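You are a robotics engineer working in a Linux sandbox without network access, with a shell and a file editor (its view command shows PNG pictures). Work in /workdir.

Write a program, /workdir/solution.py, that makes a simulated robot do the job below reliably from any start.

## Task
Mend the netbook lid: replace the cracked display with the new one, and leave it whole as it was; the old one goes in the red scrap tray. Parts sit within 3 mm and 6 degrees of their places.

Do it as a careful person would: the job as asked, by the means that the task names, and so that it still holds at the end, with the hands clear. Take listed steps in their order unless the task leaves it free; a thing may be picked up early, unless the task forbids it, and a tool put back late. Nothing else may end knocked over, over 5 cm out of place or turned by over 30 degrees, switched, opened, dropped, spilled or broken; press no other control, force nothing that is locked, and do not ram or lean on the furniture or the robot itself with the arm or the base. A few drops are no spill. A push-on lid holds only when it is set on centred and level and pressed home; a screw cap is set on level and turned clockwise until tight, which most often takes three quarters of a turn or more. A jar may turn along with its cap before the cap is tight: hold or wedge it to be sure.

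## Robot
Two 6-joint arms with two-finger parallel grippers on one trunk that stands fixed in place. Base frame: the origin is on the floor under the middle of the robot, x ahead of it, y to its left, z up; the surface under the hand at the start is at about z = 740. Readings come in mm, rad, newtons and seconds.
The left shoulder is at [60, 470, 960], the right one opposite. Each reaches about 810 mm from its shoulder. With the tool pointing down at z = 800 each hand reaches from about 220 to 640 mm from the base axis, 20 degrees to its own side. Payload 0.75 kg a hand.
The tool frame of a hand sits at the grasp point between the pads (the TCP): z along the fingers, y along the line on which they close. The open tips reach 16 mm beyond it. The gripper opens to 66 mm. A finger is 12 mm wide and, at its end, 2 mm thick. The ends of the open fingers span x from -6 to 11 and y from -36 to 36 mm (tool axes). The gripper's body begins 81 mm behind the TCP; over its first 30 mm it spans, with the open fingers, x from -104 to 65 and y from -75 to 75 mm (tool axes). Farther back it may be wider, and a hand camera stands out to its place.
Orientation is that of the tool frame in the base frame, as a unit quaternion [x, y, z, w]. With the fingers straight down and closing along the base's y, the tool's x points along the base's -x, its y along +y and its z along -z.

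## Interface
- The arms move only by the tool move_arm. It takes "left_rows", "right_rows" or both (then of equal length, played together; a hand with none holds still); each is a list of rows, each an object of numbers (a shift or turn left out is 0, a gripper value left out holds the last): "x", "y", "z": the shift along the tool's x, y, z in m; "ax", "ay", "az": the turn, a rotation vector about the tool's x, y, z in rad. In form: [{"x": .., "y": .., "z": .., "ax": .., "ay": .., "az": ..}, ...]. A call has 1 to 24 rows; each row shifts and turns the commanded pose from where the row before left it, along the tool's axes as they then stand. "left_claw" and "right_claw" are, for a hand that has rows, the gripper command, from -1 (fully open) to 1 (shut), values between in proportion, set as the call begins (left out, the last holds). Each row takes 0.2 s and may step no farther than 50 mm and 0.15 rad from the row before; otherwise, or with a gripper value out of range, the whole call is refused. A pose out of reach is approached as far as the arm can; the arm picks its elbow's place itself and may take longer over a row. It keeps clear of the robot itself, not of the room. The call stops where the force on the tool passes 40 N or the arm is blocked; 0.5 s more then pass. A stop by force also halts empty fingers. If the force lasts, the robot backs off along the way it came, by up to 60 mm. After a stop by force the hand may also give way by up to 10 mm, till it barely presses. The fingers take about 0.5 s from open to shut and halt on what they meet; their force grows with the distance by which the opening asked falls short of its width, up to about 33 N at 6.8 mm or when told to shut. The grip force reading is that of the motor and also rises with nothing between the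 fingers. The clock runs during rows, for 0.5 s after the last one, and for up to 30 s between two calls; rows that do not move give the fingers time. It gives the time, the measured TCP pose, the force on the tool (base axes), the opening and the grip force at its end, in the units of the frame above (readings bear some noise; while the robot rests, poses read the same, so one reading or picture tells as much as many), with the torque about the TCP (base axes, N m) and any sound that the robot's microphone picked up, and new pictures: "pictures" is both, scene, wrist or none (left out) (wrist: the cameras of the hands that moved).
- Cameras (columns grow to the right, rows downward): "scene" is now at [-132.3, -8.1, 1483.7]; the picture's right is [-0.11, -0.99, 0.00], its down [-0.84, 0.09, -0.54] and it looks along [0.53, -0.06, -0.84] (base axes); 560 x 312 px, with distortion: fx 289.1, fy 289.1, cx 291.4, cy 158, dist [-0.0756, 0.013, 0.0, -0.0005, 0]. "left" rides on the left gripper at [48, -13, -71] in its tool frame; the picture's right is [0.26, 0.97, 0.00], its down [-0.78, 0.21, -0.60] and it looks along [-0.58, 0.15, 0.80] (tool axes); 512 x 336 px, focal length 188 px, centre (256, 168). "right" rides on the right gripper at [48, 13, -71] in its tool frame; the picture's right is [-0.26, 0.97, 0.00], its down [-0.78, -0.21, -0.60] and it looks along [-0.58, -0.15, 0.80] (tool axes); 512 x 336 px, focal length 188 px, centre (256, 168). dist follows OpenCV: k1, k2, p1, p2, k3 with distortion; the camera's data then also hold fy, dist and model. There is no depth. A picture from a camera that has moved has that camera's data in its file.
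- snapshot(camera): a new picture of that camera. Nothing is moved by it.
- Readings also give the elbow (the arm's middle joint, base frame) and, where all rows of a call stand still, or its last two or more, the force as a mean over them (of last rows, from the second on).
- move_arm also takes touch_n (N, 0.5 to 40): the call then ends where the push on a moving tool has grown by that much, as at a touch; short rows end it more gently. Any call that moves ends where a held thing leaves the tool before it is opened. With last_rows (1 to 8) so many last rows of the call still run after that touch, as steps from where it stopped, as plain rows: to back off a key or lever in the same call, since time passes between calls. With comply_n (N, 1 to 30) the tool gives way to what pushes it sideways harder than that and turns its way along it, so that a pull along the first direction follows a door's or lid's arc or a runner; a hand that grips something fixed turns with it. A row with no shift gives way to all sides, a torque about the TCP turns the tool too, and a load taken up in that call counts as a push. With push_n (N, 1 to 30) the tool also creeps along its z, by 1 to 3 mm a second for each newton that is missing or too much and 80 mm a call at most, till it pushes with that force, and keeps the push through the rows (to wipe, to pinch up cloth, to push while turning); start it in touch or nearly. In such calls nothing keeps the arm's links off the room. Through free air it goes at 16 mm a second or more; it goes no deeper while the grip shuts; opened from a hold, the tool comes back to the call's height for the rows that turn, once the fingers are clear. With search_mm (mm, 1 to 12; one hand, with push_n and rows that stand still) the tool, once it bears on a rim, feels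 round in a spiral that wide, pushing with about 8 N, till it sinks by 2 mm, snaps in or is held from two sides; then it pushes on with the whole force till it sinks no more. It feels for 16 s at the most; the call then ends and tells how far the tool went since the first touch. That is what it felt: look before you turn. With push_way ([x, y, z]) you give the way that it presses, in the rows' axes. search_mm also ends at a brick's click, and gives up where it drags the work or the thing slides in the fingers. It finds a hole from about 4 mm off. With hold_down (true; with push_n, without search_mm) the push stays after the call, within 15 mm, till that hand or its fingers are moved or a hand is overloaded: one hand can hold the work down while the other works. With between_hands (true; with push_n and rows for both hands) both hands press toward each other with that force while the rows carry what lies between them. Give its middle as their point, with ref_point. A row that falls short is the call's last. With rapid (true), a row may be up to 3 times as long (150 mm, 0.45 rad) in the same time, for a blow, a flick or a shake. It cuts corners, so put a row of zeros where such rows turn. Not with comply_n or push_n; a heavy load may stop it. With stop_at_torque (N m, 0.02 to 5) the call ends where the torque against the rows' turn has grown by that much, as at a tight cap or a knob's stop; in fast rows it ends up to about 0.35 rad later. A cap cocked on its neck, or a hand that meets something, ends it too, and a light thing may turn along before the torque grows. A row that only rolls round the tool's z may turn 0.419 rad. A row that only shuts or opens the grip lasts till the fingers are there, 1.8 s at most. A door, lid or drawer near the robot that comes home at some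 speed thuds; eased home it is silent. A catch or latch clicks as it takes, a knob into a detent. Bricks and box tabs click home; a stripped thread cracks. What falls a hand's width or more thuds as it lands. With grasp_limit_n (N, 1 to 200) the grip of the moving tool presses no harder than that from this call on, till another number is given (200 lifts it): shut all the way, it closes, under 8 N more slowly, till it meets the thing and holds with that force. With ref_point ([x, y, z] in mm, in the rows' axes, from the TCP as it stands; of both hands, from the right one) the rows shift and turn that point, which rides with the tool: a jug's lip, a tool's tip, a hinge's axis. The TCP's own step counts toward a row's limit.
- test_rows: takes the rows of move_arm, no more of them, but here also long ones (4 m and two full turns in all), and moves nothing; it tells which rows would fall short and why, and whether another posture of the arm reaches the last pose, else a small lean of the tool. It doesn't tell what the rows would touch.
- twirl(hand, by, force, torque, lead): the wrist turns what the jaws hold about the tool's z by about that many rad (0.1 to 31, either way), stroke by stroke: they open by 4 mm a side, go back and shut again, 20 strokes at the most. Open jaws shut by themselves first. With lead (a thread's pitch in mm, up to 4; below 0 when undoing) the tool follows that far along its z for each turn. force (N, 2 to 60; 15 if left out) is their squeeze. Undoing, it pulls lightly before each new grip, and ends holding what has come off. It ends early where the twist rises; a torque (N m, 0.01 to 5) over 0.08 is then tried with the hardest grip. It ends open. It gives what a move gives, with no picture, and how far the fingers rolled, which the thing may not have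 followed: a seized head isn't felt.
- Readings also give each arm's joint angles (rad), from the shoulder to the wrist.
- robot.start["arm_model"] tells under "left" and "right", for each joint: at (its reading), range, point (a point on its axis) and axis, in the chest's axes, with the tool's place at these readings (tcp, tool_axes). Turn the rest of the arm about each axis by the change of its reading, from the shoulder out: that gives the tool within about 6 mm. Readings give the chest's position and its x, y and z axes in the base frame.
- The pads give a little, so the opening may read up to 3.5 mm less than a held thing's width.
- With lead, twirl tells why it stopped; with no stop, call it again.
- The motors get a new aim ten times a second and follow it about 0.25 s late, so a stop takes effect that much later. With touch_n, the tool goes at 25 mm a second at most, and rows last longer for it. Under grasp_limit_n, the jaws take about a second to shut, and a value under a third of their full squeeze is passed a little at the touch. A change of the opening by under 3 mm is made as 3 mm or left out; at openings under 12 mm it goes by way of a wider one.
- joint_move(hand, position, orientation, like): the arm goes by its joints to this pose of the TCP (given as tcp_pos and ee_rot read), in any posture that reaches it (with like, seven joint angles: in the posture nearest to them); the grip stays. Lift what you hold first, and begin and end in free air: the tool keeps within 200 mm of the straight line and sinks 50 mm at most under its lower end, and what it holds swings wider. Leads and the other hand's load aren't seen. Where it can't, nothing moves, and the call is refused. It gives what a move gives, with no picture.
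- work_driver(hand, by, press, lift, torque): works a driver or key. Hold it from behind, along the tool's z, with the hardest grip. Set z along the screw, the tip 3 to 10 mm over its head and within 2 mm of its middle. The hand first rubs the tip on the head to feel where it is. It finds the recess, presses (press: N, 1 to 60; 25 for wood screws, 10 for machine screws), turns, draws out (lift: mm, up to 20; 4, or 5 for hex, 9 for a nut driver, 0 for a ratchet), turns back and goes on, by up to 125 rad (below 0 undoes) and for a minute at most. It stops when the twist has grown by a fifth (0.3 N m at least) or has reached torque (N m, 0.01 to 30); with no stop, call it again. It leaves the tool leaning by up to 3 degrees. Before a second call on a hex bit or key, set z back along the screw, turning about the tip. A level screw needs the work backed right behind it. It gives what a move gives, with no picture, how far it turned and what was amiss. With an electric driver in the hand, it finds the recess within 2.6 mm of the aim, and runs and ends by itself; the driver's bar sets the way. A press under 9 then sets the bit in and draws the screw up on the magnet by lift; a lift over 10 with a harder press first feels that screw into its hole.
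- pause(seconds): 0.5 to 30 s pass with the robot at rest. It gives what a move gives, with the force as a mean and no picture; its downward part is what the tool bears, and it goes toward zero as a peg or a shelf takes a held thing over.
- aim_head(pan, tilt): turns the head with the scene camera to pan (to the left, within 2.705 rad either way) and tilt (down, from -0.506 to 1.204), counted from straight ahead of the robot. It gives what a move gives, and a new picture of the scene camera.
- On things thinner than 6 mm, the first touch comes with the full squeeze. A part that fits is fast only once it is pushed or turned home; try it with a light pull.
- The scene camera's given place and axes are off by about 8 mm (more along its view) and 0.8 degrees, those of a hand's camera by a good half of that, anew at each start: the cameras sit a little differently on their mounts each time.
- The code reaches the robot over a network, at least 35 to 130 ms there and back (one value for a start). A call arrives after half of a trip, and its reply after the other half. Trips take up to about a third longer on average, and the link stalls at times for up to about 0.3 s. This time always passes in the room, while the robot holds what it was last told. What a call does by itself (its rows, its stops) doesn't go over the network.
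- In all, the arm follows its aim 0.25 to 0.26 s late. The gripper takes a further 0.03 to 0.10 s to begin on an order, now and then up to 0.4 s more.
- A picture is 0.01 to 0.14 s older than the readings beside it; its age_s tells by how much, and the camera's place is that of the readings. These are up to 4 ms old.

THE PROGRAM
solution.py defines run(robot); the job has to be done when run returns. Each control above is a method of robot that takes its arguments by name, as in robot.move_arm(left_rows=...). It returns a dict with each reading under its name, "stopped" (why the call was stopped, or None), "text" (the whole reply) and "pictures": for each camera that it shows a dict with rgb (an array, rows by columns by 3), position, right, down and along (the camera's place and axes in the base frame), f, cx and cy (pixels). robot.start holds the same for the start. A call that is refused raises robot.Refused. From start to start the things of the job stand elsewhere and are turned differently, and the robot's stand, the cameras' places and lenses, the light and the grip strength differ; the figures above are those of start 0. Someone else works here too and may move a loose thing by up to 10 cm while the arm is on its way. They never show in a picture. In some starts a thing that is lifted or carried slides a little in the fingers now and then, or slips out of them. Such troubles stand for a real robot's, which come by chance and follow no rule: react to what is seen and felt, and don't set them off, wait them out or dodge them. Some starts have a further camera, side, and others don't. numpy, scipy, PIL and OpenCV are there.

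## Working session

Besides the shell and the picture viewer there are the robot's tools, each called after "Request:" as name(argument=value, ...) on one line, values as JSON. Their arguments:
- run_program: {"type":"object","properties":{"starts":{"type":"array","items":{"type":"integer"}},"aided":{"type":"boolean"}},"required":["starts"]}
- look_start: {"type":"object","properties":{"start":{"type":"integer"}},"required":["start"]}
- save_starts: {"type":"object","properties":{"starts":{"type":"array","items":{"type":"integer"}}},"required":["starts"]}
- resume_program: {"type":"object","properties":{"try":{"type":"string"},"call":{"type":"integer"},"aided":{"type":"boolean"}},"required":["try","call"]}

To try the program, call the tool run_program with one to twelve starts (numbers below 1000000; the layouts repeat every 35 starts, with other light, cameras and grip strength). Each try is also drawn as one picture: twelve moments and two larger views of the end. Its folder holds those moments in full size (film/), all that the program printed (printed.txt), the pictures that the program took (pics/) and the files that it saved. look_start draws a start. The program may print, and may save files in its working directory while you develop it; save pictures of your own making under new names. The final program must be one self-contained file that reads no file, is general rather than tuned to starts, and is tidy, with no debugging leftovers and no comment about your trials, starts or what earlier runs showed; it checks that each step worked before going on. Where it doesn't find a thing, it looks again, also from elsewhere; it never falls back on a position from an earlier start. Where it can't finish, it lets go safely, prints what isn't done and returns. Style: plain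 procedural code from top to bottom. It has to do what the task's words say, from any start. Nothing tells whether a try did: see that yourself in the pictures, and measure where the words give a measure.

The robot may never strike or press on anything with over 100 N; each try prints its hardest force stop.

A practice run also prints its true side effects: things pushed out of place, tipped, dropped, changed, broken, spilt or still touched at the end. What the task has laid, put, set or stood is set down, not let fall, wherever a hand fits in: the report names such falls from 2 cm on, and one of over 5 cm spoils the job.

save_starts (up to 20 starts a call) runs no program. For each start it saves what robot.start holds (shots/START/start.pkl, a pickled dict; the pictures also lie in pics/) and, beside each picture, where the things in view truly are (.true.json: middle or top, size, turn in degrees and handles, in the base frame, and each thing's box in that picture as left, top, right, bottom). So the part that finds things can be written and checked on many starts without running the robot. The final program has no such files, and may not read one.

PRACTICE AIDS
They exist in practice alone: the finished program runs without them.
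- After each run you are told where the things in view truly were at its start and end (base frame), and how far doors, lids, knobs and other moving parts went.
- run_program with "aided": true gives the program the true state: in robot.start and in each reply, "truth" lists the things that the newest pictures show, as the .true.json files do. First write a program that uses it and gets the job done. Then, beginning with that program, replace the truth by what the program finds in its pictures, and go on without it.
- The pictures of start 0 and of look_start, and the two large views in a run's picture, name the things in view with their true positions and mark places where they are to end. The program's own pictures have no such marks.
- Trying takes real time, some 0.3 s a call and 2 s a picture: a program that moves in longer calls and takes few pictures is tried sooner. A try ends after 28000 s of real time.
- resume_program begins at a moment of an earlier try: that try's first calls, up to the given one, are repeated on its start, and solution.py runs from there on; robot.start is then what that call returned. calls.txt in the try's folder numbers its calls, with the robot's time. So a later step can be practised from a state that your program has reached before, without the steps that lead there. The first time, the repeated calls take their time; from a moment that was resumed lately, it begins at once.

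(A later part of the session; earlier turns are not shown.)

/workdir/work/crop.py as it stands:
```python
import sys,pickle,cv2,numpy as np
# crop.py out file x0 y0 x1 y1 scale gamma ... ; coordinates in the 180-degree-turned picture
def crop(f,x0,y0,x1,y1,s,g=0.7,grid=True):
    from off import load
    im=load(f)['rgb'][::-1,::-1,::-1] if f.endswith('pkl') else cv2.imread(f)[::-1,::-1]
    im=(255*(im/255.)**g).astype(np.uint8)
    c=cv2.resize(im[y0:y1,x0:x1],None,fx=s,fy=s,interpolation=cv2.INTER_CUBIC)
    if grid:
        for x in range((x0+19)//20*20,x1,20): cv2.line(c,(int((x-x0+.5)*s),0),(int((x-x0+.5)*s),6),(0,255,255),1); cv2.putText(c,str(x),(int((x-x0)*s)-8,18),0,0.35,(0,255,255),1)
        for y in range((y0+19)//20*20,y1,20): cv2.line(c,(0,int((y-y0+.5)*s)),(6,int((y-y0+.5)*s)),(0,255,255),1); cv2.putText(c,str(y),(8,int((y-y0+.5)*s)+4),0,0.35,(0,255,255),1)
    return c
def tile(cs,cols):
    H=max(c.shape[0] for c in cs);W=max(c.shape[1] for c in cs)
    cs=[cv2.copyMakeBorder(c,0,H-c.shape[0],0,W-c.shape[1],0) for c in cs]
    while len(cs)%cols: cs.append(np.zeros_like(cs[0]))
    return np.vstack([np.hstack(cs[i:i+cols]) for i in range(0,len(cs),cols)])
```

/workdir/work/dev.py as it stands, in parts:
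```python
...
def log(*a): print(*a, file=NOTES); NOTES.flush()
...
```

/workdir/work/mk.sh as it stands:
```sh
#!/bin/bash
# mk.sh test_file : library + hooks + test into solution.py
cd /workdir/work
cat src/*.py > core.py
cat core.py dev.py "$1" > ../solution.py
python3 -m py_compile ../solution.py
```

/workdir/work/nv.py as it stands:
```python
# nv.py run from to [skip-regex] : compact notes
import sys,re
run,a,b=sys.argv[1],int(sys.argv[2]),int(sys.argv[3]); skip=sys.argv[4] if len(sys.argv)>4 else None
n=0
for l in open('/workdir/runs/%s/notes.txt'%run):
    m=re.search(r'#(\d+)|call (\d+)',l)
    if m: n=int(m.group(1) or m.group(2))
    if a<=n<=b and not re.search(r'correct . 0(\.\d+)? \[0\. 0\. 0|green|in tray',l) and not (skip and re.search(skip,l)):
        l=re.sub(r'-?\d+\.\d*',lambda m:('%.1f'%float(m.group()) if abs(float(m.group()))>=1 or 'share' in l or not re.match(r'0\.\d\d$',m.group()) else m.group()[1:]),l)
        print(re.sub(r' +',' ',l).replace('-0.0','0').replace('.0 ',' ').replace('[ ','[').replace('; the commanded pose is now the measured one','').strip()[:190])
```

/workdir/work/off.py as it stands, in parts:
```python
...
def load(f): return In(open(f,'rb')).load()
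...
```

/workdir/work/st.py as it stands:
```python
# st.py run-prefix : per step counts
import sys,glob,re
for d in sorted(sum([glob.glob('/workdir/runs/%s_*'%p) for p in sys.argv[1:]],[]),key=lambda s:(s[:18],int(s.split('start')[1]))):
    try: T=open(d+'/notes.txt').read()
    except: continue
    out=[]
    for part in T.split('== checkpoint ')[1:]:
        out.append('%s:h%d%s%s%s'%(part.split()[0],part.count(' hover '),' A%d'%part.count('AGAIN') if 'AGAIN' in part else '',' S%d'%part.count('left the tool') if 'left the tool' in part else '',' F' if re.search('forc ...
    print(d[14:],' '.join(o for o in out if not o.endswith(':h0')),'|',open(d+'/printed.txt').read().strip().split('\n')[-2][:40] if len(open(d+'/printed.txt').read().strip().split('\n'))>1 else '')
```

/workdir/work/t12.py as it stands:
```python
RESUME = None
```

Request:
run_program(starts=[2,5,6,15,18,9], aided=true)

```text
start 2: the program crashed; ended at 84 s after 51 calls; force stops 0; side effects: lid hinge l is still touched; picture: runs/023_start2/film.png
truly, at the start (base frame, mm): new display middle [415.0, -220.0, 757.0], turned 178.0 degrees; black bezel middle [493.0, 100.0, 764.0], turned -90.0 degrees; grey hinge cover middle [396.0, 192.0, 764.0], turned -90.0 degrees; grey hinge cover middle [396.0, 8.0, 764.0], turned -90.0 degrees; cracked display middle [497.0, 100.0, 760.0], turned -90.0 degrees; lid scrap top [386.0, 400.0, 749.0], turned -90.0 degrees; blue kit board middle [458.0, 100.0, 746.0], turned -90.0 degrees; netbook lid middle [493.0, 100.0, 757.0], turned -90.0 degrees; red scrap tray middle [386.0, 400.0, 756.0], turned -90.0 degrees
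truly, at the end (base frame, mm): new display middle [415.0, -220.0, 757.0], turned 178.0 degrees; black bezel middle [493.0, 100.0, 764.0], turned -90.0 degrees; grey hinge cover middle [396.0, 191.0, 784.0], turned -90.0 degrees; grey hinge cover middle [396.0, 8.0, 764.0], turned -90.0 degrees; cracked display middle [497.0, 100.0, 760.0], turned -90.0 degrees; lid scrap top [386.0, 400.0, 749.0], turned -90.0 degrees; blue kit board middle [458.0, 100.0, 746.0], turned -90.0 degrees; netbook lid middle [493.0, 100.0, 757.0], turned -90.0 degrees; red scrap tray middle [386.0, 400.0, 756.0], turned -90.0 degrees; lid leaflet middle [744.0, 88.0, 873.0], turned -91.0 degrees; grey tray middle [738.0, 475.0, 760.0], turned -90.0 degrees
Traceback (most recent call last):
  File "solution.py", line 1501, in run
    carry_out(arms, kit, step, kit[name])
    ~~~~~~~~~^^^^^^^^^^^^^^^^^^^^^^^^^^^^
  File "solution.py", line 1473, in carry_out
    return step(arms, kit, part)
  File "solution.py", line 1403, in take_off
    arm = fetch(arms, kit, part, part.aside)
  File "solution.py", line 1280, in fetch
    carry_over(arm, kit, stop, spin)
    ~~~~~~~~~~^^^^^^^^^^^^^^^^^^^^^^
  File "solution.py", line 1246, in carry_over
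    for pose in poses[high:]:
                ~~~~~^^^^^^^
TypeError: slice indices must be integers or None or have an __index__ method

start 5: the program crashed; ended at 88 s after 54 calls; force stops 0; side effects: lid hinge l is still touched; picture: runs/023_start5/film.png
truly, at the start (base frame, mm): new display middle [415.0, -338.0, 759.0], turned 125.0 degrees; black bezel middle [493.0, 0.0, 764.0], turned -90.0 degrees; grey hinge cover middle [396.0, 92.0, 764.0], turned -90.0 degrees; grey hinge cover middle [396.0, -92.0, 764.0], turned -90.0 degrees; cracked display middle [497.0, 0.0, 760.0], turned -90.0 degrees; lid scrap top [386.0, 300.0, 749.0], turned -90.0 degrees; blue kit board middle [458.0, 0.0, 746.0], turned -90.0 degrees; netbook lid middle [493.0, 0.0, 757.0], turned -90.0 degrees; red scrap tray middle [386.0, 300.0, 756.0], turned -90.0 degrees; lid leaflet middle [750.0, -3.0, 873.0], turned -90.0 degrees
truly, at the end (base frame, mm): new display middle [415.0, -338.0, 759.0], turned 125.0 degrees; black bezel middle [493.0, 0.0, 764.0], turned -90.0 degrees; grey hinge cover middle [396.0, 92.0, 781.0], turned -90.0 degrees; grey hinge cover middle [396.0, -92.0, 764.0], turned -90.0 degrees; cracked display middle [497.0, 0.0, 760.0], turned -90.0 degrees; lid scrap top [386.0, 300.0, 749.0], turned -90.0 degrees; blue kit board middle [458.0, 0.0, 746.0], turned -90.0 degrees; netbook lid middle [493.0, 0.0, 757.0], turned -90.0 degrees; red scrap tray middle [386.0, 300.0, 756.0], turned -90.0 degrees; lid leaflet middle [750.0, -3.0, 873.0], turned -90.0 degrees; grey tray middle [738.0, 375.0, 760.0], turned -90.0 degrees
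Traceback (most recent call last):
  File "solution.py", line 1501, in run
    carry_out(arms, kit, step, kit[name])
    ~~~~~~~~~^^^^^^^^^^^^^^^^^^^^^^^^^^^^
  File "solution.py", line 1473, in carry_out
    return step(arms, kit, part)
  File "solution.py", line 1403, in take_off
    arm = fetch(arms, kit, part, part.aside)
  File "solution.py", line 1280, in fetch
    carry_over(arm, kit, stop, spin)
    ~~~~~~~~~~^^^^^^^^^^^^^^^^^^^^^^
  File "solution.py", line 1246, in carry_over
    for pose in poses[high:]:
                ~~~~~^^^^^^^
TypeError: slice indices must be integers or None or have an __index__ method

start 6: the program crashed; ended at 90 s after 56 calls; force stops 0; side effects: lid hinge l is still touched; picture: runs/023_start6/film.png
truly, at the start (base frame, mm): new display middle [444.0, -254.0, 758.0], turned 178.0 degrees; black bezel middle [493.0, 0.0, 764.0], turned -90.0 degrees; grey hinge cover middle [396.0, 92.0, 764.0], turned -90.0 degrees; grey hinge cover middle [396.0, -92.0, 764.0], turned -90.0 degrees; cracked display middle [497.0, 0.0, 760.0], turned -90.0 degrees; lid scrap top [386.0, 300.0, 749.0], turned -90.0 degrees; red scrap tray middle [386.0, 300.0, 756.0], turned -90.0 degrees; blue kit board middle [458.0, 0.0, 746.0], turned -90.0 degrees; netbook lid middle [493.0, 0.0, 757.0], turned -90.0 degrees; lid leaflet middle [748.0, 8.0, 873.0], turned -88.0 degrees
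truly, at the end (base frame, mm): new display middle [444.0, -254.0, 758.0], turned 178.0 degrees; black bezel middle [493.0, 0.0, 764.0], turned -90.0 degrees; grey hinge cover middle [396.0, 91.0, 784.0], turned -90.0 degrees; grey hinge cover middle [396.0, -92.0, 764.0], turned -90.0 degrees; cracked display middle [497.0, 0.0, 760.0], turned -90.0 degrees; lid scrap top [386.0, 300.0, 749.0], turned -90.0 degrees; blue kit board middle [458.0, 0.0, 746.0], turned -90.0 degrees; netbook lid middle [493.0, 0.0, 757.0], turned -90.0 degrees; red scrap tray middle [386.0, 300.0, 756.0], turned -90.0 degrees; lid leaflet middle [748.0, 8.0, 873.0], turned -88.0 degrees; grey tray middle [738.0, 375.0, 760.0], turned -90.0 degrees
Traceback (most recent call last):
  File "solution.py", line 1501, in run
    carry_out(arms, kit, step, kit[name])
    ~~~~~~~~~^^^^^^^^^^^^^^^^^^^^^^^^^^^^
  File "solution.py", line 1473, in carry_out
    return step(arms, kit, part)
  File "solution.py", line 1403, in take_off
    arm = fetch(arms, kit, part, part.aside)
  File "solution.py", line 1280, in fetch
    carry_over(arm, kit, stop, spin)
    ~~~~~~~~~~^^^^^^^^^^^^^^^^^^^^^^
  File "solution.py", line 1246, in carry_over
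    for pose in poses[high:]:
                ~~~~~^^^^^^^
TypeError: slice indices must be integers or None or have an __index__ method

start 15: the program crashed; ended at 90 s after 53 calls; force stops 0; side effects: lid hinge l is still touched; picture: runs/023_start15/film.png
truly, at the start (base frame, mm): new display middle [423.0, -437.0, 759.0], turned -179.0 degrees; black bezel middle [543.0, -150.0, 764.0], turned -90.0 degrees; grey hinge cover middle [446.0, -58.0, 764.0], turned -90.0 degrees; grey hinge cover middle [446.0, -242.0, 764.0], turned -90.0 degrees; cracked display middle [547.0, -150.0, 760.0], turned -90.0 degrees; lid scrap top [436.0, 150.0, 749.0], turned -90.0 degrees; red scrap tray middle [436.0, 150.0, 756.0], turned -90.0 degrees; blue kit board middle [508.0, -150.0, 746.0], turned -90.0 degrees; netbook lid middle [543.0, -150.0, 757.0], turned -90.0 degrees
truly, at the end (base frame, mm): new display middle [423.0, -436.0, 759.0], turned -179.0 degrees; black bezel middle [543.0, -150.0, 764.0], turned -90.0 degrees; grey hinge cover middle [447.0, -58.0, 782.0], turned -90.0 degrees; grey hinge cover middle [446.0, -242.0, 764.0], turned -90.0 degrees; cracked display middle [547.0, -150.0, 760.0], turned -90.0 degrees; lid scrap top [436.0, 150.0, 749.0], turned -90.0 degrees; blue kit board middle [508.0, -150.0, 746.0], turned -90.0 degrees; netbook lid middle [543.0, -150.0, 757.0], turned -90.0 degrees; red scrap tray middle [436.0, 150.0, 756.0], turned -90.0 degrees; lid leaflet middle [797.0, -142.0, 873.0], turned -91.0 degrees; grey tray middle [788.0, 225.0, 760.0], turned -90.0 degrees
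Traceback (most recent call last):
  File "solution.py", line 1501, in run
    carry_out(arms, kit, step, kit[name])
    ~~~~~~~~~^^^^^^^^^^^^^^^^^^^^^^^^^^^^
  File "solution.py", line 1473, in carry_out
    return step(arms, kit, part)
  File "solution.py", line 1403, in take_off
    arm = fetch(arms, kit, part, part.aside)
  File "solution.py", line 1280, in fetch
    carry_over(arm, kit, stop, spin)
    ~~~~~~~~~~^^^^^^^^^^^^^^^^^^^^^^
  File "solution.py", line 1246, in carry_over
    for pose in poses[high:]:
                ~~~~~^^^^^^^
TypeError: slice indices must be integers or None or have an __index__ method

start 18: the program crashed; ended at 87 s after 52 calls; force stops 0; side effects: lid hinge l is still touched; picture: runs/023_start18/film.png
truly, at the start (base frame, mm): new display middle [412.0, -274.0, 759.0], turned 144.0 degrees; black bezel middle [493.0, 50.0, 764.0], turned -90.0 degrees; grey hinge cover middle [396.0, 142.0, 764.0], turned -90.0 degrees; grey hinge cover middle [396.0, -42.0, 764.0], turned -90.0 degrees; cracked display middle [497.0, 50.0, 760.0], turned -90.0 degrees; lid scrap top [386.0, 350.0, 749.0], turned -90.0 degrees; red scrap tray middle [386.0, 350.0, 756.0], turned -90.0 degrees; netbook lid middle [493.0, 50.0, 757.0], turned -90.0 degrees; blue kit board middle [458.0, 50.0, 746.0], turned -90.0 degrees
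truly, at the end (base frame, mm): new display middle [412.0, -274.0, 759.0], turned 144.0 degrees; black bezel middle [493.0, 50.0, 764.0], turned -90.0 degrees; grey hinge cover middle [396.0, 142.0, 785.0], turned -90.0 degrees; grey hinge cover middle [396.0, -42.0, 764.0], turned -90.0 degrees; cracked display middle [497.0, 50.0, 760.0], turned -90.0 degrees; lid scrap top [386.0, 350.0, 749.0], turned -90.0 degrees; blue kit board middle [458.0, 50.0, 746.0], turned -90.0 degrees; netbook lid middle [493.0, 50.0, 757.0], turned -90.0 degrees; red scrap tray middle [386.0, 350.0, 756.0], turned -90.0 degrees; lid leaflet middle [745.0, 43.0, 873.0], turned -89.0 degrees; grey tray middle [738.0, 425.0, 760.0], turned -90.0 degrees
Traceback (most recent call last):
  File "solution.py", line 1501, in run
    carry_out(arms, kit, step, kit[name])
    ~~~~~~~~~^^^^^^^^^^^^^^^^^^^^^^^^^^^^
  File "solution.py", line 1473, in carry_out
    return step(arms, kit, part)
  File "solution.py", line 1403, in take_off
    arm = fetch(arms, kit, part, part.aside)
  File "solution.py", line 1280, in fetch
    carry_over(arm, kit, stop, spin)
    ~~~~~~~~~~^^^^^^^^^^^^^^^^^^^^^^
  File "solution.py", line 1246, in carry_over
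    for pose in poses[high:]:
                ~~~~~^^^^^^^
TypeError: slice indices must be integers or None or have an __index__ method

start 9: the program crashed; ended at 90 s after 54 calls; force stops 0; side effects: lid hinge l is still touched; picture: runs/023_start9/film.png
truly, at the start (base frame, mm): new display middle [439.0, -439.0, 759.0], turned 138.0 degrees; black bezel middle [493.0, -100.0, 764.0], turned -90.0 degrees; grey hinge cover middle [396.0, -8.0, 764.0], turned -90.0 degrees; grey hinge cover middle [396.0, -192.0, 764.0], turned -90.0 degrees; cracked display middle [497.0, -100.0, 760.0], turned -90.0 degrees; lid scrap top [386.0, 200.0, 749.0], turned -90.0 degrees; red scrap tray middle [386.0, 200.0, 756.0], turned -90.0 degrees; blue kit board middle [458.0, -100.0, 746.0], turned -90.0 degrees; netbook lid middle [493.0, -100.0, 757.0], turned -90.0 degrees; lid leaflet middle [750.0, -106.0, 873.0], turned -88.0 degrees
truly, at the end (base frame, mm): new display middle [439.0, -439.0, 759.0], turned 138.0 degrees; black bezel middle [493.0, -100.0, 764.0], turned -90.0 degrees; grey hinge cover middle [395.0, -9.0, 782.0], turned -90.0 degrees; grey hinge cover middle [396.0, -192.0, 764.0], turned -90.0 degrees; cracked display middle [497.0, -100.0, 760.0], turned -90.0 degrees; lid scrap top [386.0, 200.0, 749.0], turned -90.0 degrees; blue kit board middle [458.0, -100.0, 746.0], turned -90.0 degrees; netbook lid middle [493.0, -100.0, 757.0], turned -90.0 degrees; red scrap tray middle [386.0, 200.0, 756.0], turned -90.0 degrees; lid leaflet middle [750.0, -106.0, 873.0], turned -88.0 degrees
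Traceback (most recent call last):
  File "solution.py", line 1501, in run
    carry_out(arms, kit, step, kit[name])
    ~~~~~~~~~^^^^^^^^^^^^^^^^^^^^^^^^^^^^
  File "solution.py", line 1473, in carry_out
    return step(arms, kit, part)
  File "solution.py", line 1403, in take_off
    arm = fetch(arms, kit, part, part.aside)
  File "solution.py", line 1280, in fetch
    carry_over(arm, kit, stop, spin)
    ~~~~~~~~~~^^^^^^^^^^^^^^^^^^^^^^
  File "solution.py", line 1246, in carry_over
    for pose in poses[high:]:
                ~~~~~^^^^^^^
TypeError: slice indices must be integers or None or have an __index__ method
```

```bash
cd /workdir/work; sed -i 's/for pose in poses\[high:\]:/for pose in poses[1:] if high else poses:/' src/80_handle.py; ./mk.sh t12.py
```

```text
(no output)
```

Request:
run_program(starts=[5], aided=true)

```text
start 5: the program ran to its end; ended at 625 s after 432 calls; force stops 0; side effects: none; picture: runs/024_start5/film.png
truly, at the start (base frame, mm): new display middle [415.0, -338.0, 759.0], turned 125.0 degrees; black bezel middle [493.0, 0.0, 764.0], turned -90.0 degrees; grey hinge cover middle [396.0, 92.0, 764.0], turned -90.0 degrees; grey hinge cover middle [396.0, -92.0, 764.0], turned -90.0 degrees; cracked display middle [497.0, 0.0, 760.0], turned -90.0 degrees; lid scrap top [386.0, 300.0, 749.0], turned -90.0 degrees; blue kit board middle [458.0, 0.0, 746.0], turned -90.0 degrees; netbook lid middle [493.0, 0.0, 757.0], turned -90.0 degrees; red scrap tray middle [386.0, 300.0, 756.0], turned -90.0 degrees; lid leaflet middle [750.0, -3.0, 873.0], turned -90.0 degrees
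truly, at the end (base frame, mm): new display middle [497.0, 0.0, 760.0], turned -90.0 degrees; black bezel middle [493.0, 0.0, 764.0], turned -90.0 degrees; grey hinge cover middle [396.0, 92.0, 764.0], turned -90.0 degrees; grey hinge cover middle [396.0, -92.0, 764.0], turned -91.0 degrees; cracked display middle [387.0, 302.0, 755.0], turned -90.0 degrees; lid scrap top [386.0, 302.0, 749.0], turned -90.0 degrees; red scrap tray middle [386.0, 302.0, 756.0], turned -90.0 degrees
The new display is in, and the lid is whole again.
```

Request:
run_program(starts=[2,6,15,18,9,7], aided=true)

```text
start 2: the program ran to its end; ended at 902 s after 644 calls; force stops 0; side effects: none; picture: runs/025_start2/film.png
truly, at the start (base frame, mm): new display middle [415.0, -220.0, 757.0], turned 178.0 degrees; black bezel middle [493.0, 100.0, 764.0], turned -90.0 degrees; grey hinge cover middle [396.0, 192.0, 764.0], turned -90.0 degrees; grey hinge cover middle [396.0, 8.0, 764.0], turned -90.0 degrees; cracked display middle [497.0, 100.0, 760.0], turned -90.0 degrees; lid scrap top [386.0, 400.0, 749.0], turned -90.0 degrees; blue kit board middle [458.0, 100.0, 746.0], turned -90.0 degrees; netbook lid middle [493.0, 100.0, 757.0], turned -90.0 degrees; red scrap tray middle [386.0, 400.0, 756.0], turned -90.0 degrees
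truly, at the end (base frame, mm): new display middle [497.0, 100.0, 760.0], turned -90.0 degrees; black bezel middle [493.0, 100.0, 764.0], turned -90.0 degrees; grey hinge cover middle [396.0, 192.0, 764.0], turned -90.0 degrees; grey hinge cover middle [396.0, 8.0, 764.0], turned -91.0 degrees; cracked display middle [384.0, 400.0, 755.0], turned -90.0 degrees; lid scrap top [386.0, 401.0, 749.0], turned -90.0 degrees; red scrap tray middle [386.0, 401.0, 756.0], turned -90.0 degrees; blue kit board middle [458.0, 100.0, 746.0], turned -90.0 degrees; netbook lid middle [493.0, 100.0, 757.0], turned -90.0 degrees
Trying again: the bezel does not go into its guides
Trying again: the bezel does not go into its guides
Trying again: the bezel does not go into its guides
The new display is in, and the lid is whole again.

start 6: the program ran to its end; ended at 636 s after 432 calls; force stops 0; side effects: none; picture: runs/025_start6/film.png
truly, at the start (base frame, mm): new display middle [444.0, -254.0, 758.0], turned 178.0 degrees; black bezel middle [493.0, 0.0, 764.0], turned -90.0 degrees; grey hinge cover middle [396.0, 92.0, 764.0], turned -90.0 degrees; grey hinge cover middle [396.0, -92.0, 764.0], turned -90.0 degrees; cracked display middle [497.0, 0.0, 760.0], turned -90.0 degrees; lid scrap top [386.0, 300.0, 749.0], turned -90.0 degrees; red scrap tray middle [386.0, 300.0, 756.0], turned -90.0 degrees; blue kit board middle [458.0, 0.0, 746.0], turned -90.0 degrees; netbook lid middle [493.0, 0.0, 757.0], turned -90.0 degrees; lid leaflet middle [748.0, 8.0, 873.0], turned -88.0 degrees
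truly, at the end (base frame, mm): new display middle [497.0, 0.0, 760.0], turned -90.0 degrees; black bezel middle [493.0, 0.0, 764.0], turned -90.0 degrees; grey hinge cover middle [396.0, 92.0, 764.0], turned -90.0 degrees; grey hinge cover middle [396.0, -92.0, 764.0], turned -90.0 degrees; cracked display middle [385.0, 299.0, 755.0], turned -90.0 degrees; lid scrap top [386.0, 300.0, 749.0], turned -90.0 degrees; red scrap tray middle [386.0, 300.0, 756.0], turned -90.0 degrees
Trying again: the new display does not lie at its seat
The new display is in, and the lid is whole again.

start 15: the program ran to its end; ended at 780 s after 526 calls; force stops 1, the hardest at 40 N; side effects: none; picture: runs/025_start15/film.png
truly, at the start (base frame, mm): new display middle [423.0, -437.0, 759.0], turned -179.0 degrees; black bezel middle [543.0, -150.0, 764.0], turned -90.0 degrees; grey hinge cover middle [446.0, -58.0, 764.0], turned -90.0 degrees; grey hinge cover middle [446.0, -242.0, 764.0], turned -90.0 degrees; cracked display middle [547.0, -150.0, 760.0], turned -90.0 degrees; lid scrap top [436.0, 150.0, 749.0], turned -90.0 degrees; red scrap tray middle [436.0, 150.0, 756.0], turned -90.0 degrees; blue kit board middle [508.0, -150.0, 746.0], turned -90.0 degrees; netbook lid middle [543.0, -150.0, 757.0], turned -90.0 degrees
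truly, at the end (base frame, mm): new display middle [547.0, -150.0, 760.0], turned -90.0 degrees; black bezel middle [543.0, -150.0, 764.0], turned -90.0 degrees; grey hinge cover middle [446.0, -58.0, 764.0], turned -90.0 degrees; grey hinge cover middle [446.0, -242.0, 764.0], turned -90.0 degrees; cracked display middle [442.0, 153.0, 755.0], turned -91.0 degrees; lid scrap top [436.0, 150.0, 749.0], turned -90.0 degrees; red scrap tray middle [436.0, 150.0, 756.0], turned -90.0 degrees; blue kit board middle [508.0, -150.0, 746.0], turned -90.0 degrees; netbook lid middle [543.0, -150.0, 757.0], turned -90.0 degrees
Trying again: the new display has slid in the fingers
Trying again: the new display does not lie at its seat
Trying again: the bezel slipped from the fingers
Trying again: the bezel does not lie at its seat
The new display is in, and the lid is whole again.

start 18: the program ran to its end; ended at 676 s after 451 calls; force stops 0; side effects: none; picture: runs/025_start18/film.png
truly, at the start (base frame, mm): new display middle [412.0, -274.0, 759.0], turned 144.0 degrees; black bezel middle [493.0, 50.0, 764.0], turned -90.0 degrees; grey hinge cover middle [396.0, 142.0, 764.0], turned -90.0 degrees; grey hinge cover middle [396.0, -42.0, 764.0], turned -90.0 degrees; cracked display middle [497.0, 50.0, 760.0], turned -90.0 degrees; lid scrap top [386.0, 350.0, 749.0], turned -90.0 degrees; red scrap tray middle [386.0, 350.0, 756.0], turned -90.0 degrees; netbook lid middle [493.0, 50.0, 757.0], turned -90.0 degrees; blue kit board middle [458.0, 50.0, 746.0], turned -90.0 degrees
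truly, at the end (base frame, mm): new display middle [497.0, 50.0, 760.0], turned -90.0 degrees; black bezel middle [493.0, 50.0, 764.0], turned -90.0 degrees; grey hinge cover middle [396.0, 142.0, 764.0], turned -90.0 degrees; grey hinge cover middle [396.0, -42.0, 764.0], turned -90.0 degrees; cracked display middle [386.0, 352.0, 755.0], turned -89.0 degrees; lid scrap top [386.0, 352.0, 749.0], turned -90.0 degrees; red scrap tray middle [386.0, 352.0, 756.0], turned -90.0 degrees; blue kit board middle [458.0, 50.0, 746.0], turned -90.0 degrees
The new display is in, and the lid is whole again.

start 9: the program ran to its end; ended at 493 s after 330 calls; force stops 0; side effects: none; picture: runs/025_start9/film.png
truly, at the start (base frame, mm): new display middle [439.0, -439.0, 759.0], turned 138.0 degrees; black bezel middle [493.0, -100.0, 764.0], turned -90.0 degrees; grey hinge cover middle [396.0, -8.0, 764.0], turned -90.0 degrees; grey hinge cover middle [396.0, -192.0, 764.0], turned -90.0 degrees; cracked display middle [497.0, -100.0, 760.0], turned -90.0 degrees; lid scrap top [386.0, 200.0, 749.0], turned -90.0 degrees; red scrap tray middle [386.0, 200.0, 756.0], turned -90.0 degrees; blue kit board middle [458.0, -100.0, 746.0], turned -90.0 degrees; netbook lid middle [493.0, -100.0, 757.0], turned -90.0 degrees; lid leaflet middle [750.0, -106.0, 873.0], turned -88.0 degrees
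truly, at the end (base frame, mm): new display middle [497.0, -99.0, 760.0], turned -90.0 degrees; white video plug middle [418.0, -100.0, 761.0], turned -90.0 degrees; black bezel middle [473.0, -104.0, 771.0], turned -92.0 degrees; grey hinge cover middle [336.0, -19.0, 754.0], turned -90.0 degrees; grey hinge cover middle [338.0, -179.0, 754.0], turned -90.0 degrees; cracked display middle [471.0, 180.0, 755.0], turned -89.0 degrees; lid scrap top [469.0, 184.0, 749.0], turned -90.0 degrees; red scrap tray middle [469.0, 184.0, 756.0], turned -90.0 degrees; blue kit board middle [458.0, -100.0, 746.0], turned -90.0 degrees; netbook lid middle [493.0, -100.0, 757.0], turned -90.0 degrees; lid leaflet middle [750.0, -106.0, 873.0], turned -88.0 degrees; grey tray middle [738.0, 275.0, 760.0], turned -90.0 degrees; yellow cloth middle [746.0, 296.0, 763.0], its own corners [[767.0, 185.0, 745.0], [777.0, 299.0, 745.0], [667.0, 372.0, 745.0], [801.0, 264.0, 745.0]], 21% lying open
Trying again: the plug is not where it was
Trying again: the lid is not where it was
Stopped: the left arm cannot reach [-167.  524.  200.]
Not done: put in the bezel, put in the left cover, put in the right cover
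The hands may not be clear: the left arm cannot reach [-167.  524.  200.]

start 7: the program ran to its end; ended at 589 s after 387 calls; force stops 0; side effects: none; picture: runs/025_start7/film.png
truly, at the start (base frame, mm): new display middle [422.0, -369.0, 759.0], turned -152.0 degrees; black bezel middle [493.0, -50.0, 764.0], turned -90.0 degrees; grey hinge cover middle [396.0, 42.0, 764.0], turned -90.0 degrees; grey hinge cover middle [396.0, -142.0, 764.0], turned -90.0 degrees; cracked display middle [497.0, -50.0, 760.0], turned -90.0 degrees; lid scrap top [386.0, 250.0, 749.0], turned -90.0 degrees; red scrap tray middle [386.0, 250.0, 756.0], turned -90.0 degrees; blue kit board middle [458.0, -50.0, 746.0], turned -90.0 degrees; netbook lid middle [493.0, -50.0, 757.0], turned -90.0 degrees
truly, at the end (base frame, mm): new display middle [498.0, -49.0, 760.0], turned -90.0 degrees; black bezel middle [493.0, -50.0, 764.0], turned -90.0 degrees; grey hinge cover middle [396.0, 42.0, 764.0], turned -90.0 degrees; grey hinge cover middle [396.0, -142.0, 764.0], turned -90.0 degrees; cracked display middle [391.0, 252.0, 755.0], turned -90.0 degrees; lid scrap top [387.0, 252.0, 749.0], turned -90.0 degrees; red scrap tray middle [387.0, 252.0, 756.0], turned -90.0 degrees; blue kit board middle [458.0, -50.0, 746.0], turned -90.0 degrees
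The new display is in, and the lid is whole again.
```

```bash
cd /workdir/work; python3 st.py 024 025; grep -h "AGAIN\|blocked\|lid moved\|STOP" ../runs/02[45]_*/notes.txt | cut -c1-120 | sed 's/  */ /g'
```

```text
024_start5 5:h1 6:h1 7:h1 8:h1 9:h1 | 
025_start2 5:h1 6:h1 7:h13 A3 8:h1 9:h1 | Trying again: the bezel does not go into
025_start6 5:h2 A1 6:h1 7:h1 8:h1 9:h1 | Trying again: the new display does not l
025_start7 4:h0 F 5:h1 6:h1 7:h1 8:h1 9:h1 | 
025_start9 5:h2 6:h1 A1 7:h0 A1 F | Not done: put in the bezel, put in the l
025_start15 2:h0 F 5:h2 A2 6:h1 7:h2 A2 S1 F 8:h1 9:h1 | Trying again: the bezel does not lie at 
025_start18 5:h1 6:h1 7:h2 8:h1 9:h1 | 
#191 plan new display right [ 7. 120.7 14.6] [ 0. 0. -1.] spin 30 STOP
 #112 stopped in row 7 (right hand): the arm was blocked; the commanded pose is now the measured one 
 #114 stopped in row 7 (right hand): the arm was blocked; the commanded pose is now the measured one 
#114 blocked [20.12 69.46 4.85] [ 4.6 -2.8 -0.5]
 #116 stopped in row 16 (right hand): the arm was blocked (hand on something outside); the commanded pose is now the m
#206 AGAIN the new display has slid in the fingers
#266 AGAIN the new display does not lie at its seat
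#354 AGAIN the bezel slipped from the fingers
#407 AGAIN the bezel does not lie at its seat
#202 plan new display right [ 7. 120.7 14.6] [ 0. 0. -1.] spin 30 STOP
#340 AGAIN the bezel does not go into its guides
#430 AGAIN the bezel does not go into its guides
#516 AGAIN the bezel does not go into its guides
#228 AGAIN the new display does not lie at its seat
#156 blocked [-0.09 1.64 -3.34] [ 6.2 -7. -2.3]
#245 AGAIN the plug is not where it was
#314 blocked [-10.11 -5.12 -8.81] [-7.9 2.1 -5.2]
#317 AGAIN the lid is not where it was
```

```bash
cd /workdir/work; python3 nv.py 025_start9 295 330; echo; python3 nv.py 025_start15 100 125
```

```text
#295 at grip [-0.4 0.8 .04 .27 .17 .06]
#298 wide .76 steady .68
#298 held bezel .68 91 gap 20.1 change [.45 0.2 .82 -0.3 -0.1 .17] pose [-57.8 589.3 26.8 .53 .13 1.4] T(-63 585 46 yaw 1 tilt 0)
#300 wide .74 steady .65
#300 held bezel .65 86 gap 20.1 change [0 .01 .04 0 0 0] pose [-51.1 492.2 20.7 .11 .42 -0.3] T(-56 489 41 yaw -1 tilt 1)
#302 wide .74 steady .67
#302 held bezel .67 91 gap 20.1 change [.18 .03 -0.1 .03 0 .03] pose [-47.1 464.2 18.8 .25 .38 0 ] T(-53 461 39 yaw 0 tilt 0)
#304 wide .75 steady .66
#304 held bezel .66 89 gap 20.1 change [.08 .01 0 0 0 .01] pose [-47.3 464.1 18.5 .68 .24 -0.7] T(-52 460 39 yaw -1 tilt 0)
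#306 wide .64 steady .62
#306 held bezel .62 89 gap 20.1 change [.23 .07 0 .24 .18 .09] pose [-116.3 213.5 20.4 -0.7 3.2 -9.6] T(-121 213 42 yaw -10 tilt 3)
#308 held bezel .81 106 gap 20.1 change [1.7 -0.1 .38 -0.1 -0.6 .75] pose [-61.7 100.8 9 -0.8 1.7 -3.5] T(-68 100 29 yaw -4 tilt 1)
#310 wide .80 steady .77
#310 held bezel .77 100 gap 20.1 change [-0.3 -0.5 2.6 -1.3 .33 -0.2] pose [-22.6 .65 12.3 -1.9 1.7 -2.0] T(-31 1 33 yaw -3 tilt 2)
#314 blocked [-10.1 -5.1 -8.8] [-7.9 2.1 -5.2]
#317 wide .57 steady .56
#317 held bezel .56 225 gap 20.1 change [1.7 .51 -2.1 .91 .67 0.8 ] pose [-10.5 -4.7 8.6 .79 1.5 -0.1] T(-21 -6 29 yaw -2 tilt 3)
#317 AGAIN the lid is not where it was

#100 HEARD pop
#101 held bezel .91 92 gap 20 change [-0.1 -0.1 -0.7 -0.3 -0.3 .11] pose [.63 -0.3 20.3 -0.3 -0.3 .07] T(1 0 40 yaw 0 tilt 0)
#103 held bezel .99 99 gap 20 change [-0.2 -0.9 -3.6 -1.7 .04 .11] pose [-11.5 -100.4 18.7 -1.6 .45 .08] T(-11 -99 42 yaw 0 tilt 1)
#105 held bezel .99 99 gap 20 change [-0.2 .05 -0.2 -0.2 0 .09] pose [-25.1 -193.9 24.4 0 -0.2 .27] T(-25 -193 49 yaw 0 tilt 2)
#107 held bezel .99 100 gap 20 change [.45 -0.1 -0.7 -0.2 -0.1 -0.2] pose [-33.4 -290.4 23.2 0.5 0 -0.3] T(-33 -290 48 yaw 0 tilt 3)
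#109 held bezel .97 99 gap 20 change [.14 0 .04 .07 0 0] pose [-45 -388.3 22 0.5 -0.2 -0.3] T(-45 -388 47 yaw 0 tilt 3)
#111 held bezel .98 101 gap 20 change [.17 0 -0.2 0 -0.1 0] pose [-57 -485.6 22 .34 -0.3 -0.3] T(-57 -485 47 yaw 0 tilt 2)
#112 stopped in row 7 (right hand): the arm was blocked
#113 held bezel .98 101 gap 20 change [.21 0 -0.3 0 -0.1 0] pose [-59.6 -517.5 18.4 .86 .15 1.4] T(-60 -518 44 yaw 1 tilt 3)
#114 stopped in row 7 (right hand): the arm was blocked
#114 blocked [20.1 69.5 4.8] [4.6 -2.8 -0.5]
#116 stopped in row 16 (right hand): the arm was blocked (hand on something outside)
#120 down [21.2 66.8 4.2 1.3 .44 6.2] [-2.3 2 0.9]
#124 rest bezel .93 137 [1.2 0.3 -3.1 -0.3 -0.4 -0.2] T(-49 -519 3 yaw 6 tilt 1)
== checkpoint 3 call 124 t 188.7
#124 plan plug right [-1 0 -6.0] [0 0 -1.0] spin 0
```

View /workdir/runs/025_start9/film.png

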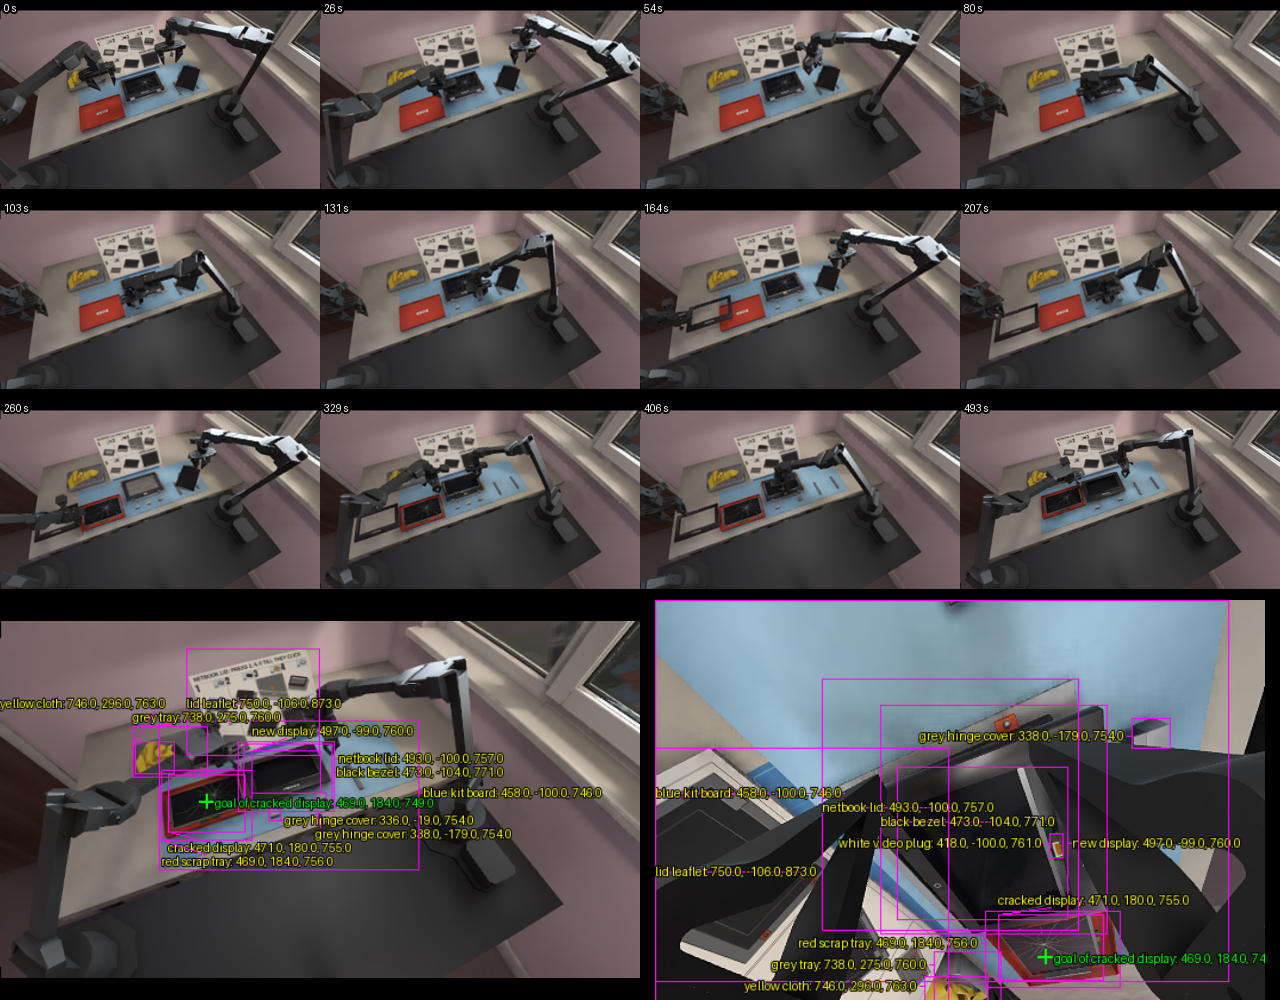

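```bash
cd /workdir/work; cat > cl.py <<'E'
# cl.py run from to : calls
import pickle,sys,numpy as np
np.set_printoptions(suppress=True,linewidth=170,precision=2)
for n,name,kw,o in pickle.load(open('../runs/%s/log.pkl'%sys.argv[1],'rb')):
    if int(sys.argv[2])<=n<=int(sys.argv[3]):
        s='left' if 'left_rows' in kw else 'right'; R=np.array([[r.get(k,0) for k in ('x','y','z','ax','ay','az')] for r in kw[s+'_rows']])
        print(n,s[0],len(R),'sum',(R.sum(0)[:3]*1000).round(),'t',o['t'],'pos',np.round(o[s+'_tcp_pos']),'q',np.array(o[s+'_joint angles'])[[0,1,3,4,5,6]],'F',np.round(o[s+'_contact_force']),(o['stopped'] or '')[:70],[k[:60]+':'+str(v)[:80] for k,v in o.items() if not k.startswith(('left','right','chest','t','stopped','head'))] or '')
E
python3 cl.py 025_start9 293 322; python3 - <<'E'
from off import *
for f in sorted(glob.glob('../runs/025_start9/v0[23]*.pkl')):
    D=load(f)
    if D['call']>283: print(D['call'],[t['centre'] for t in D['truth'] if t['name']=='red scrap tray'],end='; ')
print(D['arm'].limits.T)
E
```

```text
293 l 3 sum [-11.  -1.  -7.] t 435.8 pos [431. 589. 771.] q [-0.42  0.39  2.29  1.54  0.21 -1.98] F [ 2.  1. -3.]  
294 l 5 sum [13.  2. 17.] t 437.4 pos [431. 590. 758.] q [-0.42  0.43  2.29  1.72  0.21 -2.15] F [-4. -2.  5.]  
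295 l 3 sum [ 4. -2.  0.] t 438.6 pos [432. 590. 759.] q [-0.42  0.43  2.29  1.75  0.21 -2.19] F [-1. -2.  4.]  
296 l 4 sum [0. 0. 0.] t 440.1 pos [432. 588. 759.] q [-0.42  0.43  2.29  1.74  0.22 -2.19] F [-2. -2.  5.]  
297 l 14 sum [-31.   7. -47.] t 443.6 pos [429. 592. 803.] q [-0.42  0.28  2.29  1.06  0.24 -1.49] F [ 0. -0. -4.]  
299 l 10 sum [  -2. -105.   18.] t 446.9 pos [438. 494. 797.] q [-0.11  0.27  2.36  1.31  0.09 -1.49] F [-1.  1. -0.]  
301 l 10 sum [-24. -92.   4.] t 448.9 pos [441. 466. 796.] q [-0.01  0.27  2.36  1.36  0.03 -1.45] F [-2. -0.  1.]  
303 l 15 sum [ -39. -155.    7.] t 450.4 pos [442. 466. 796.] q [-0.01  0.27  2.35  1.31  0.03 -1.41] F [-2.  0.  2.]  
305 l 23 sum [ -14. -256.    9.] t 456.4 pos [392. 217. 798.] q [ 0.76  0.36  2.18  2.18 -0.28 -1.74] F [-3.  4.  1.]  
307 l 13 sum [-55. -97.  42.] t 460.3 pos [433. 106. 787.] q [ 0.91  0.64  1.7   2.39 -0.54 -1.77] F [-9.  7.  5.]  
309 l 11 sum [-43. -92.  19.] t 463.9 pos [469.   9. 791.] q [ 0.98  0.93  1.09  2.55 -0.85 -1.92] F [-4.  7.  1.]  
311 r 18 sum [-214.   34.  108.] t 469.0 pos [ 465. -262.  850.] q [ 0.48  0.52  1.55 -0.02  1.12 -0.96] F [-5. -2.  1.]  
312 l 6 sum [-15.   4.   7.] t 470.7 pos [477.   6. 789.] q [ 0.98  0.98  1.01  2.54 -0.91 -1.92] F [-9. 10.  1.]  
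313 l 5 sum [-9.  0. -2.] t 472.3 pos [477.   3. 792.] q [ 0.99  0.99  0.98  2.54 -0.93 -1.93] F [-11.  10.  -1.]  
314 l 5 sum [-20.   1. -14.] t 473.9 pos [477.   2. 793.] q [ 0.99  0.99  0.98  2.54 -0.93 -1.92] F [-8.  2. -5.]  
315 l 2 sum [ 9. -2.  4.] t 474.9 pos [477.   2. 793.] q [ 0.99  0.99  0.97  2.54 -0.93 -1.92] F [-6.  1. -3.]  
318 l 4 sum [11.  2. 12.] t 478.1 pos [477.  -0. 794.] q [ 0.99  0.99  0.98  2.54 -0.93 -1.92] F [-8.  2.  2.]  
319 l 5 sum [-1.  1.  3.] t 479.7 pos [477.  -1. 793.] q [ 0.99  0.99  0.97  2.54 -0.92 -1.92] F [-12.   8.   2.]  
320 l 2 sum [-4. -4. -8.] t 480.6 pos [477.  -1. 793.] q [ 0.99  0.99  0.97  2.54 -0.92 -1.92] F [-4. -1. -0.]  
321 l 4 sum [0. 0. 0.] t 482.2 pos [492.   9. 796.] q [ 0.96  0.99  0.97  2.52 -0.91 -1.91] F [ 0. -0. -1.]  
322 l 8 sum [-39.   6. -30.] t 484.4 pos [506.  15. 835.] q [ 0.94  0.93  0.96  2.54 -0.94 -1.93] F [ 0. -2. -3.]  
286 [[386.0, 200.0, 756.0]]; 289 [[386.0, 200.0, 756.0]]; 298 [[386.0, 200.0, 756.0]]; 300 [[386.0, 200.0, 756.0]]; 302 [[386.0, 200.0, 756.0]]; 304 [[386.0, 200.0, 756.0]]; 306 [[386.0, 200.0, 756.0]]; 308 [[443.0, 191.0, 756.0]]; 310 [[469.0, 184.0, 756.0]]; 316 [[469.0, 184.0, 756.0]]; 317 [[469.0, 184.0, 756.0]]; [[-3.05 -1.82  0.03 -3.05 -1.83 -3.05]
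 [ 3.05  1.22  3.11  3.05  2.2   3.05]]
```

```bash
cd /workdir/work; python3 cl.py 025_start15 108 123; ls ../runs/025_start15/film/ | head -20; python3 -c "
import cv2,glob,numpy as np
f=sorted(glob.glob('/workdir/runs/025_start15/film/*'))
print([cv2.imread(x).shape for x in f][:2])"
```

```text
108 r 10 sum [  5. -99.  -9.] t 167.2 pos [ 497. -662.  800.] q [-0.46  0.6   1.59  0.14  0.88 -0.47] F [-4.  2.  0.]  
110 r 10 sum [   5. -100.   -9.] t 170.0 pos [ 485. -759.  801.] q [-0.65  0.72  1.37  0.15  1.   -0.65] F [-3.  5.  1.]  
112 r 10 sum [   5. -100.   -8.] t 172.0 pos [ 486. -791.  796.] q [-0.69  0.8   1.22  0.15  1.09 -0.72] F [ 4. -3. -1.] stopped in row 7 (right hand): the arm was blocked; the commanded pose ['stops so far:1']
114 r 14 sum [ 14. -72.  12.] t 174.2 pos [ 493. -790.  787.] q [-0.69  0.85  1.17  0.15  1.12 -0.74] F [ 5. -3. -0.] stopped in row 7 (right hand): the arm was blocked; the commanded pose ['hardest press of base, trunk or arm so far:32 N', 'stops so far:2']
115 r 2 sum [0. 0. 0.] t 175.2 pos [ 492. -790.  787.] q [-0.69  0.85  1.17  0.15  1.12 -0.74] F [ 4. -4. -1.]  ['hardest press of base, trunk or arm so far:32 N', 'stops so far:2']
116 r 21 sum [ 23. -74.  20.] t 178.8 pos [ 507. -794.  772.] q [-0.67  0.92  1.08  0.15  1.13 -0.78] F [ 5. -4. -1.] stopped in row 16 (right hand): the arm was blocked (hand on something ['hardest press of base, trunk or arm so far:32 N', 'stops so far:3']
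117 r 4 sum [ 4.  1. 11.] t 180.2 pos [ 507. -793.  769.] q [-0.67  0.92  1.09  0.15  1.11 -0.78] F [-0.  1.  2.]  ['hardest press of base, trunk or arm so far:32 N', 'stops so far:3']
118 r 3 sum [-1. -3. -0.] t 181.4 pos [ 507. -793.  767.] q [-0.67  0.93  1.07  0.15  1.13 -0.78] F [-6.  5.  1.]  ['hardest press of base, trunk or arm so far:32 N', 'stops so far:3']
119 r 4 sum [3. 3. 7.] t 182.8 pos [ 506. -792.  762.] q [-0.67  0.94  1.08  0.15  1.12 -0.78] F [ 1. -1.  1.]  ['hardest press of base, trunk or arm so far:32 N', 'stops so far:3']
120 r 3 sum [-4. -3. -1.] t 184.0 pos [ 507. -793.  762.] q [-0.67  0.94  1.08  0.15  1.11 -0.78] F [-2.  2.  1.]  ['hardest press of base, trunk or arm so far:32 N', 'stops so far:3']
121 r 2 sum [-0.  1. -4.] t 184.9 pos [ 507. -793.  762.] q [-0.67  0.94  1.08  0.15  1.11 -0.78] F [ 3. -2. -1.]  ['hardest press of base, trunk or arm so far:32 N', 'stops so far:3']
122 r 4 sum [0. 0. 0.] t 186.5 pos [ 506. -792.  762.] q [-0.68  0.94  1.08  0.15  1.12 -0.78] F [-4.  4.  2.]  ['hardest press of base, trunk or arm so far:32 N', 'stops so far:3']
123 r 8 sum [ -7.   1. -42.] t 188.7 pos [ 505. -789.  789.] q [-0.67  0.89  1.07  0.15  1.18 -0.77] F [ 3. -2. -4.]  ['hardest press of base, trunk or arm so far:32 N', 'stops so far:3']
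00_0s.png
01_41s.png
02_68s.png
03_104s.png
04_133s.png
05_196s.png
06_247s.png
07_348s.png
08_433s.png
09_599s.png
10_702s.png
11_780s.png
[(400, 640, 3), (400, 640, 3)]
```

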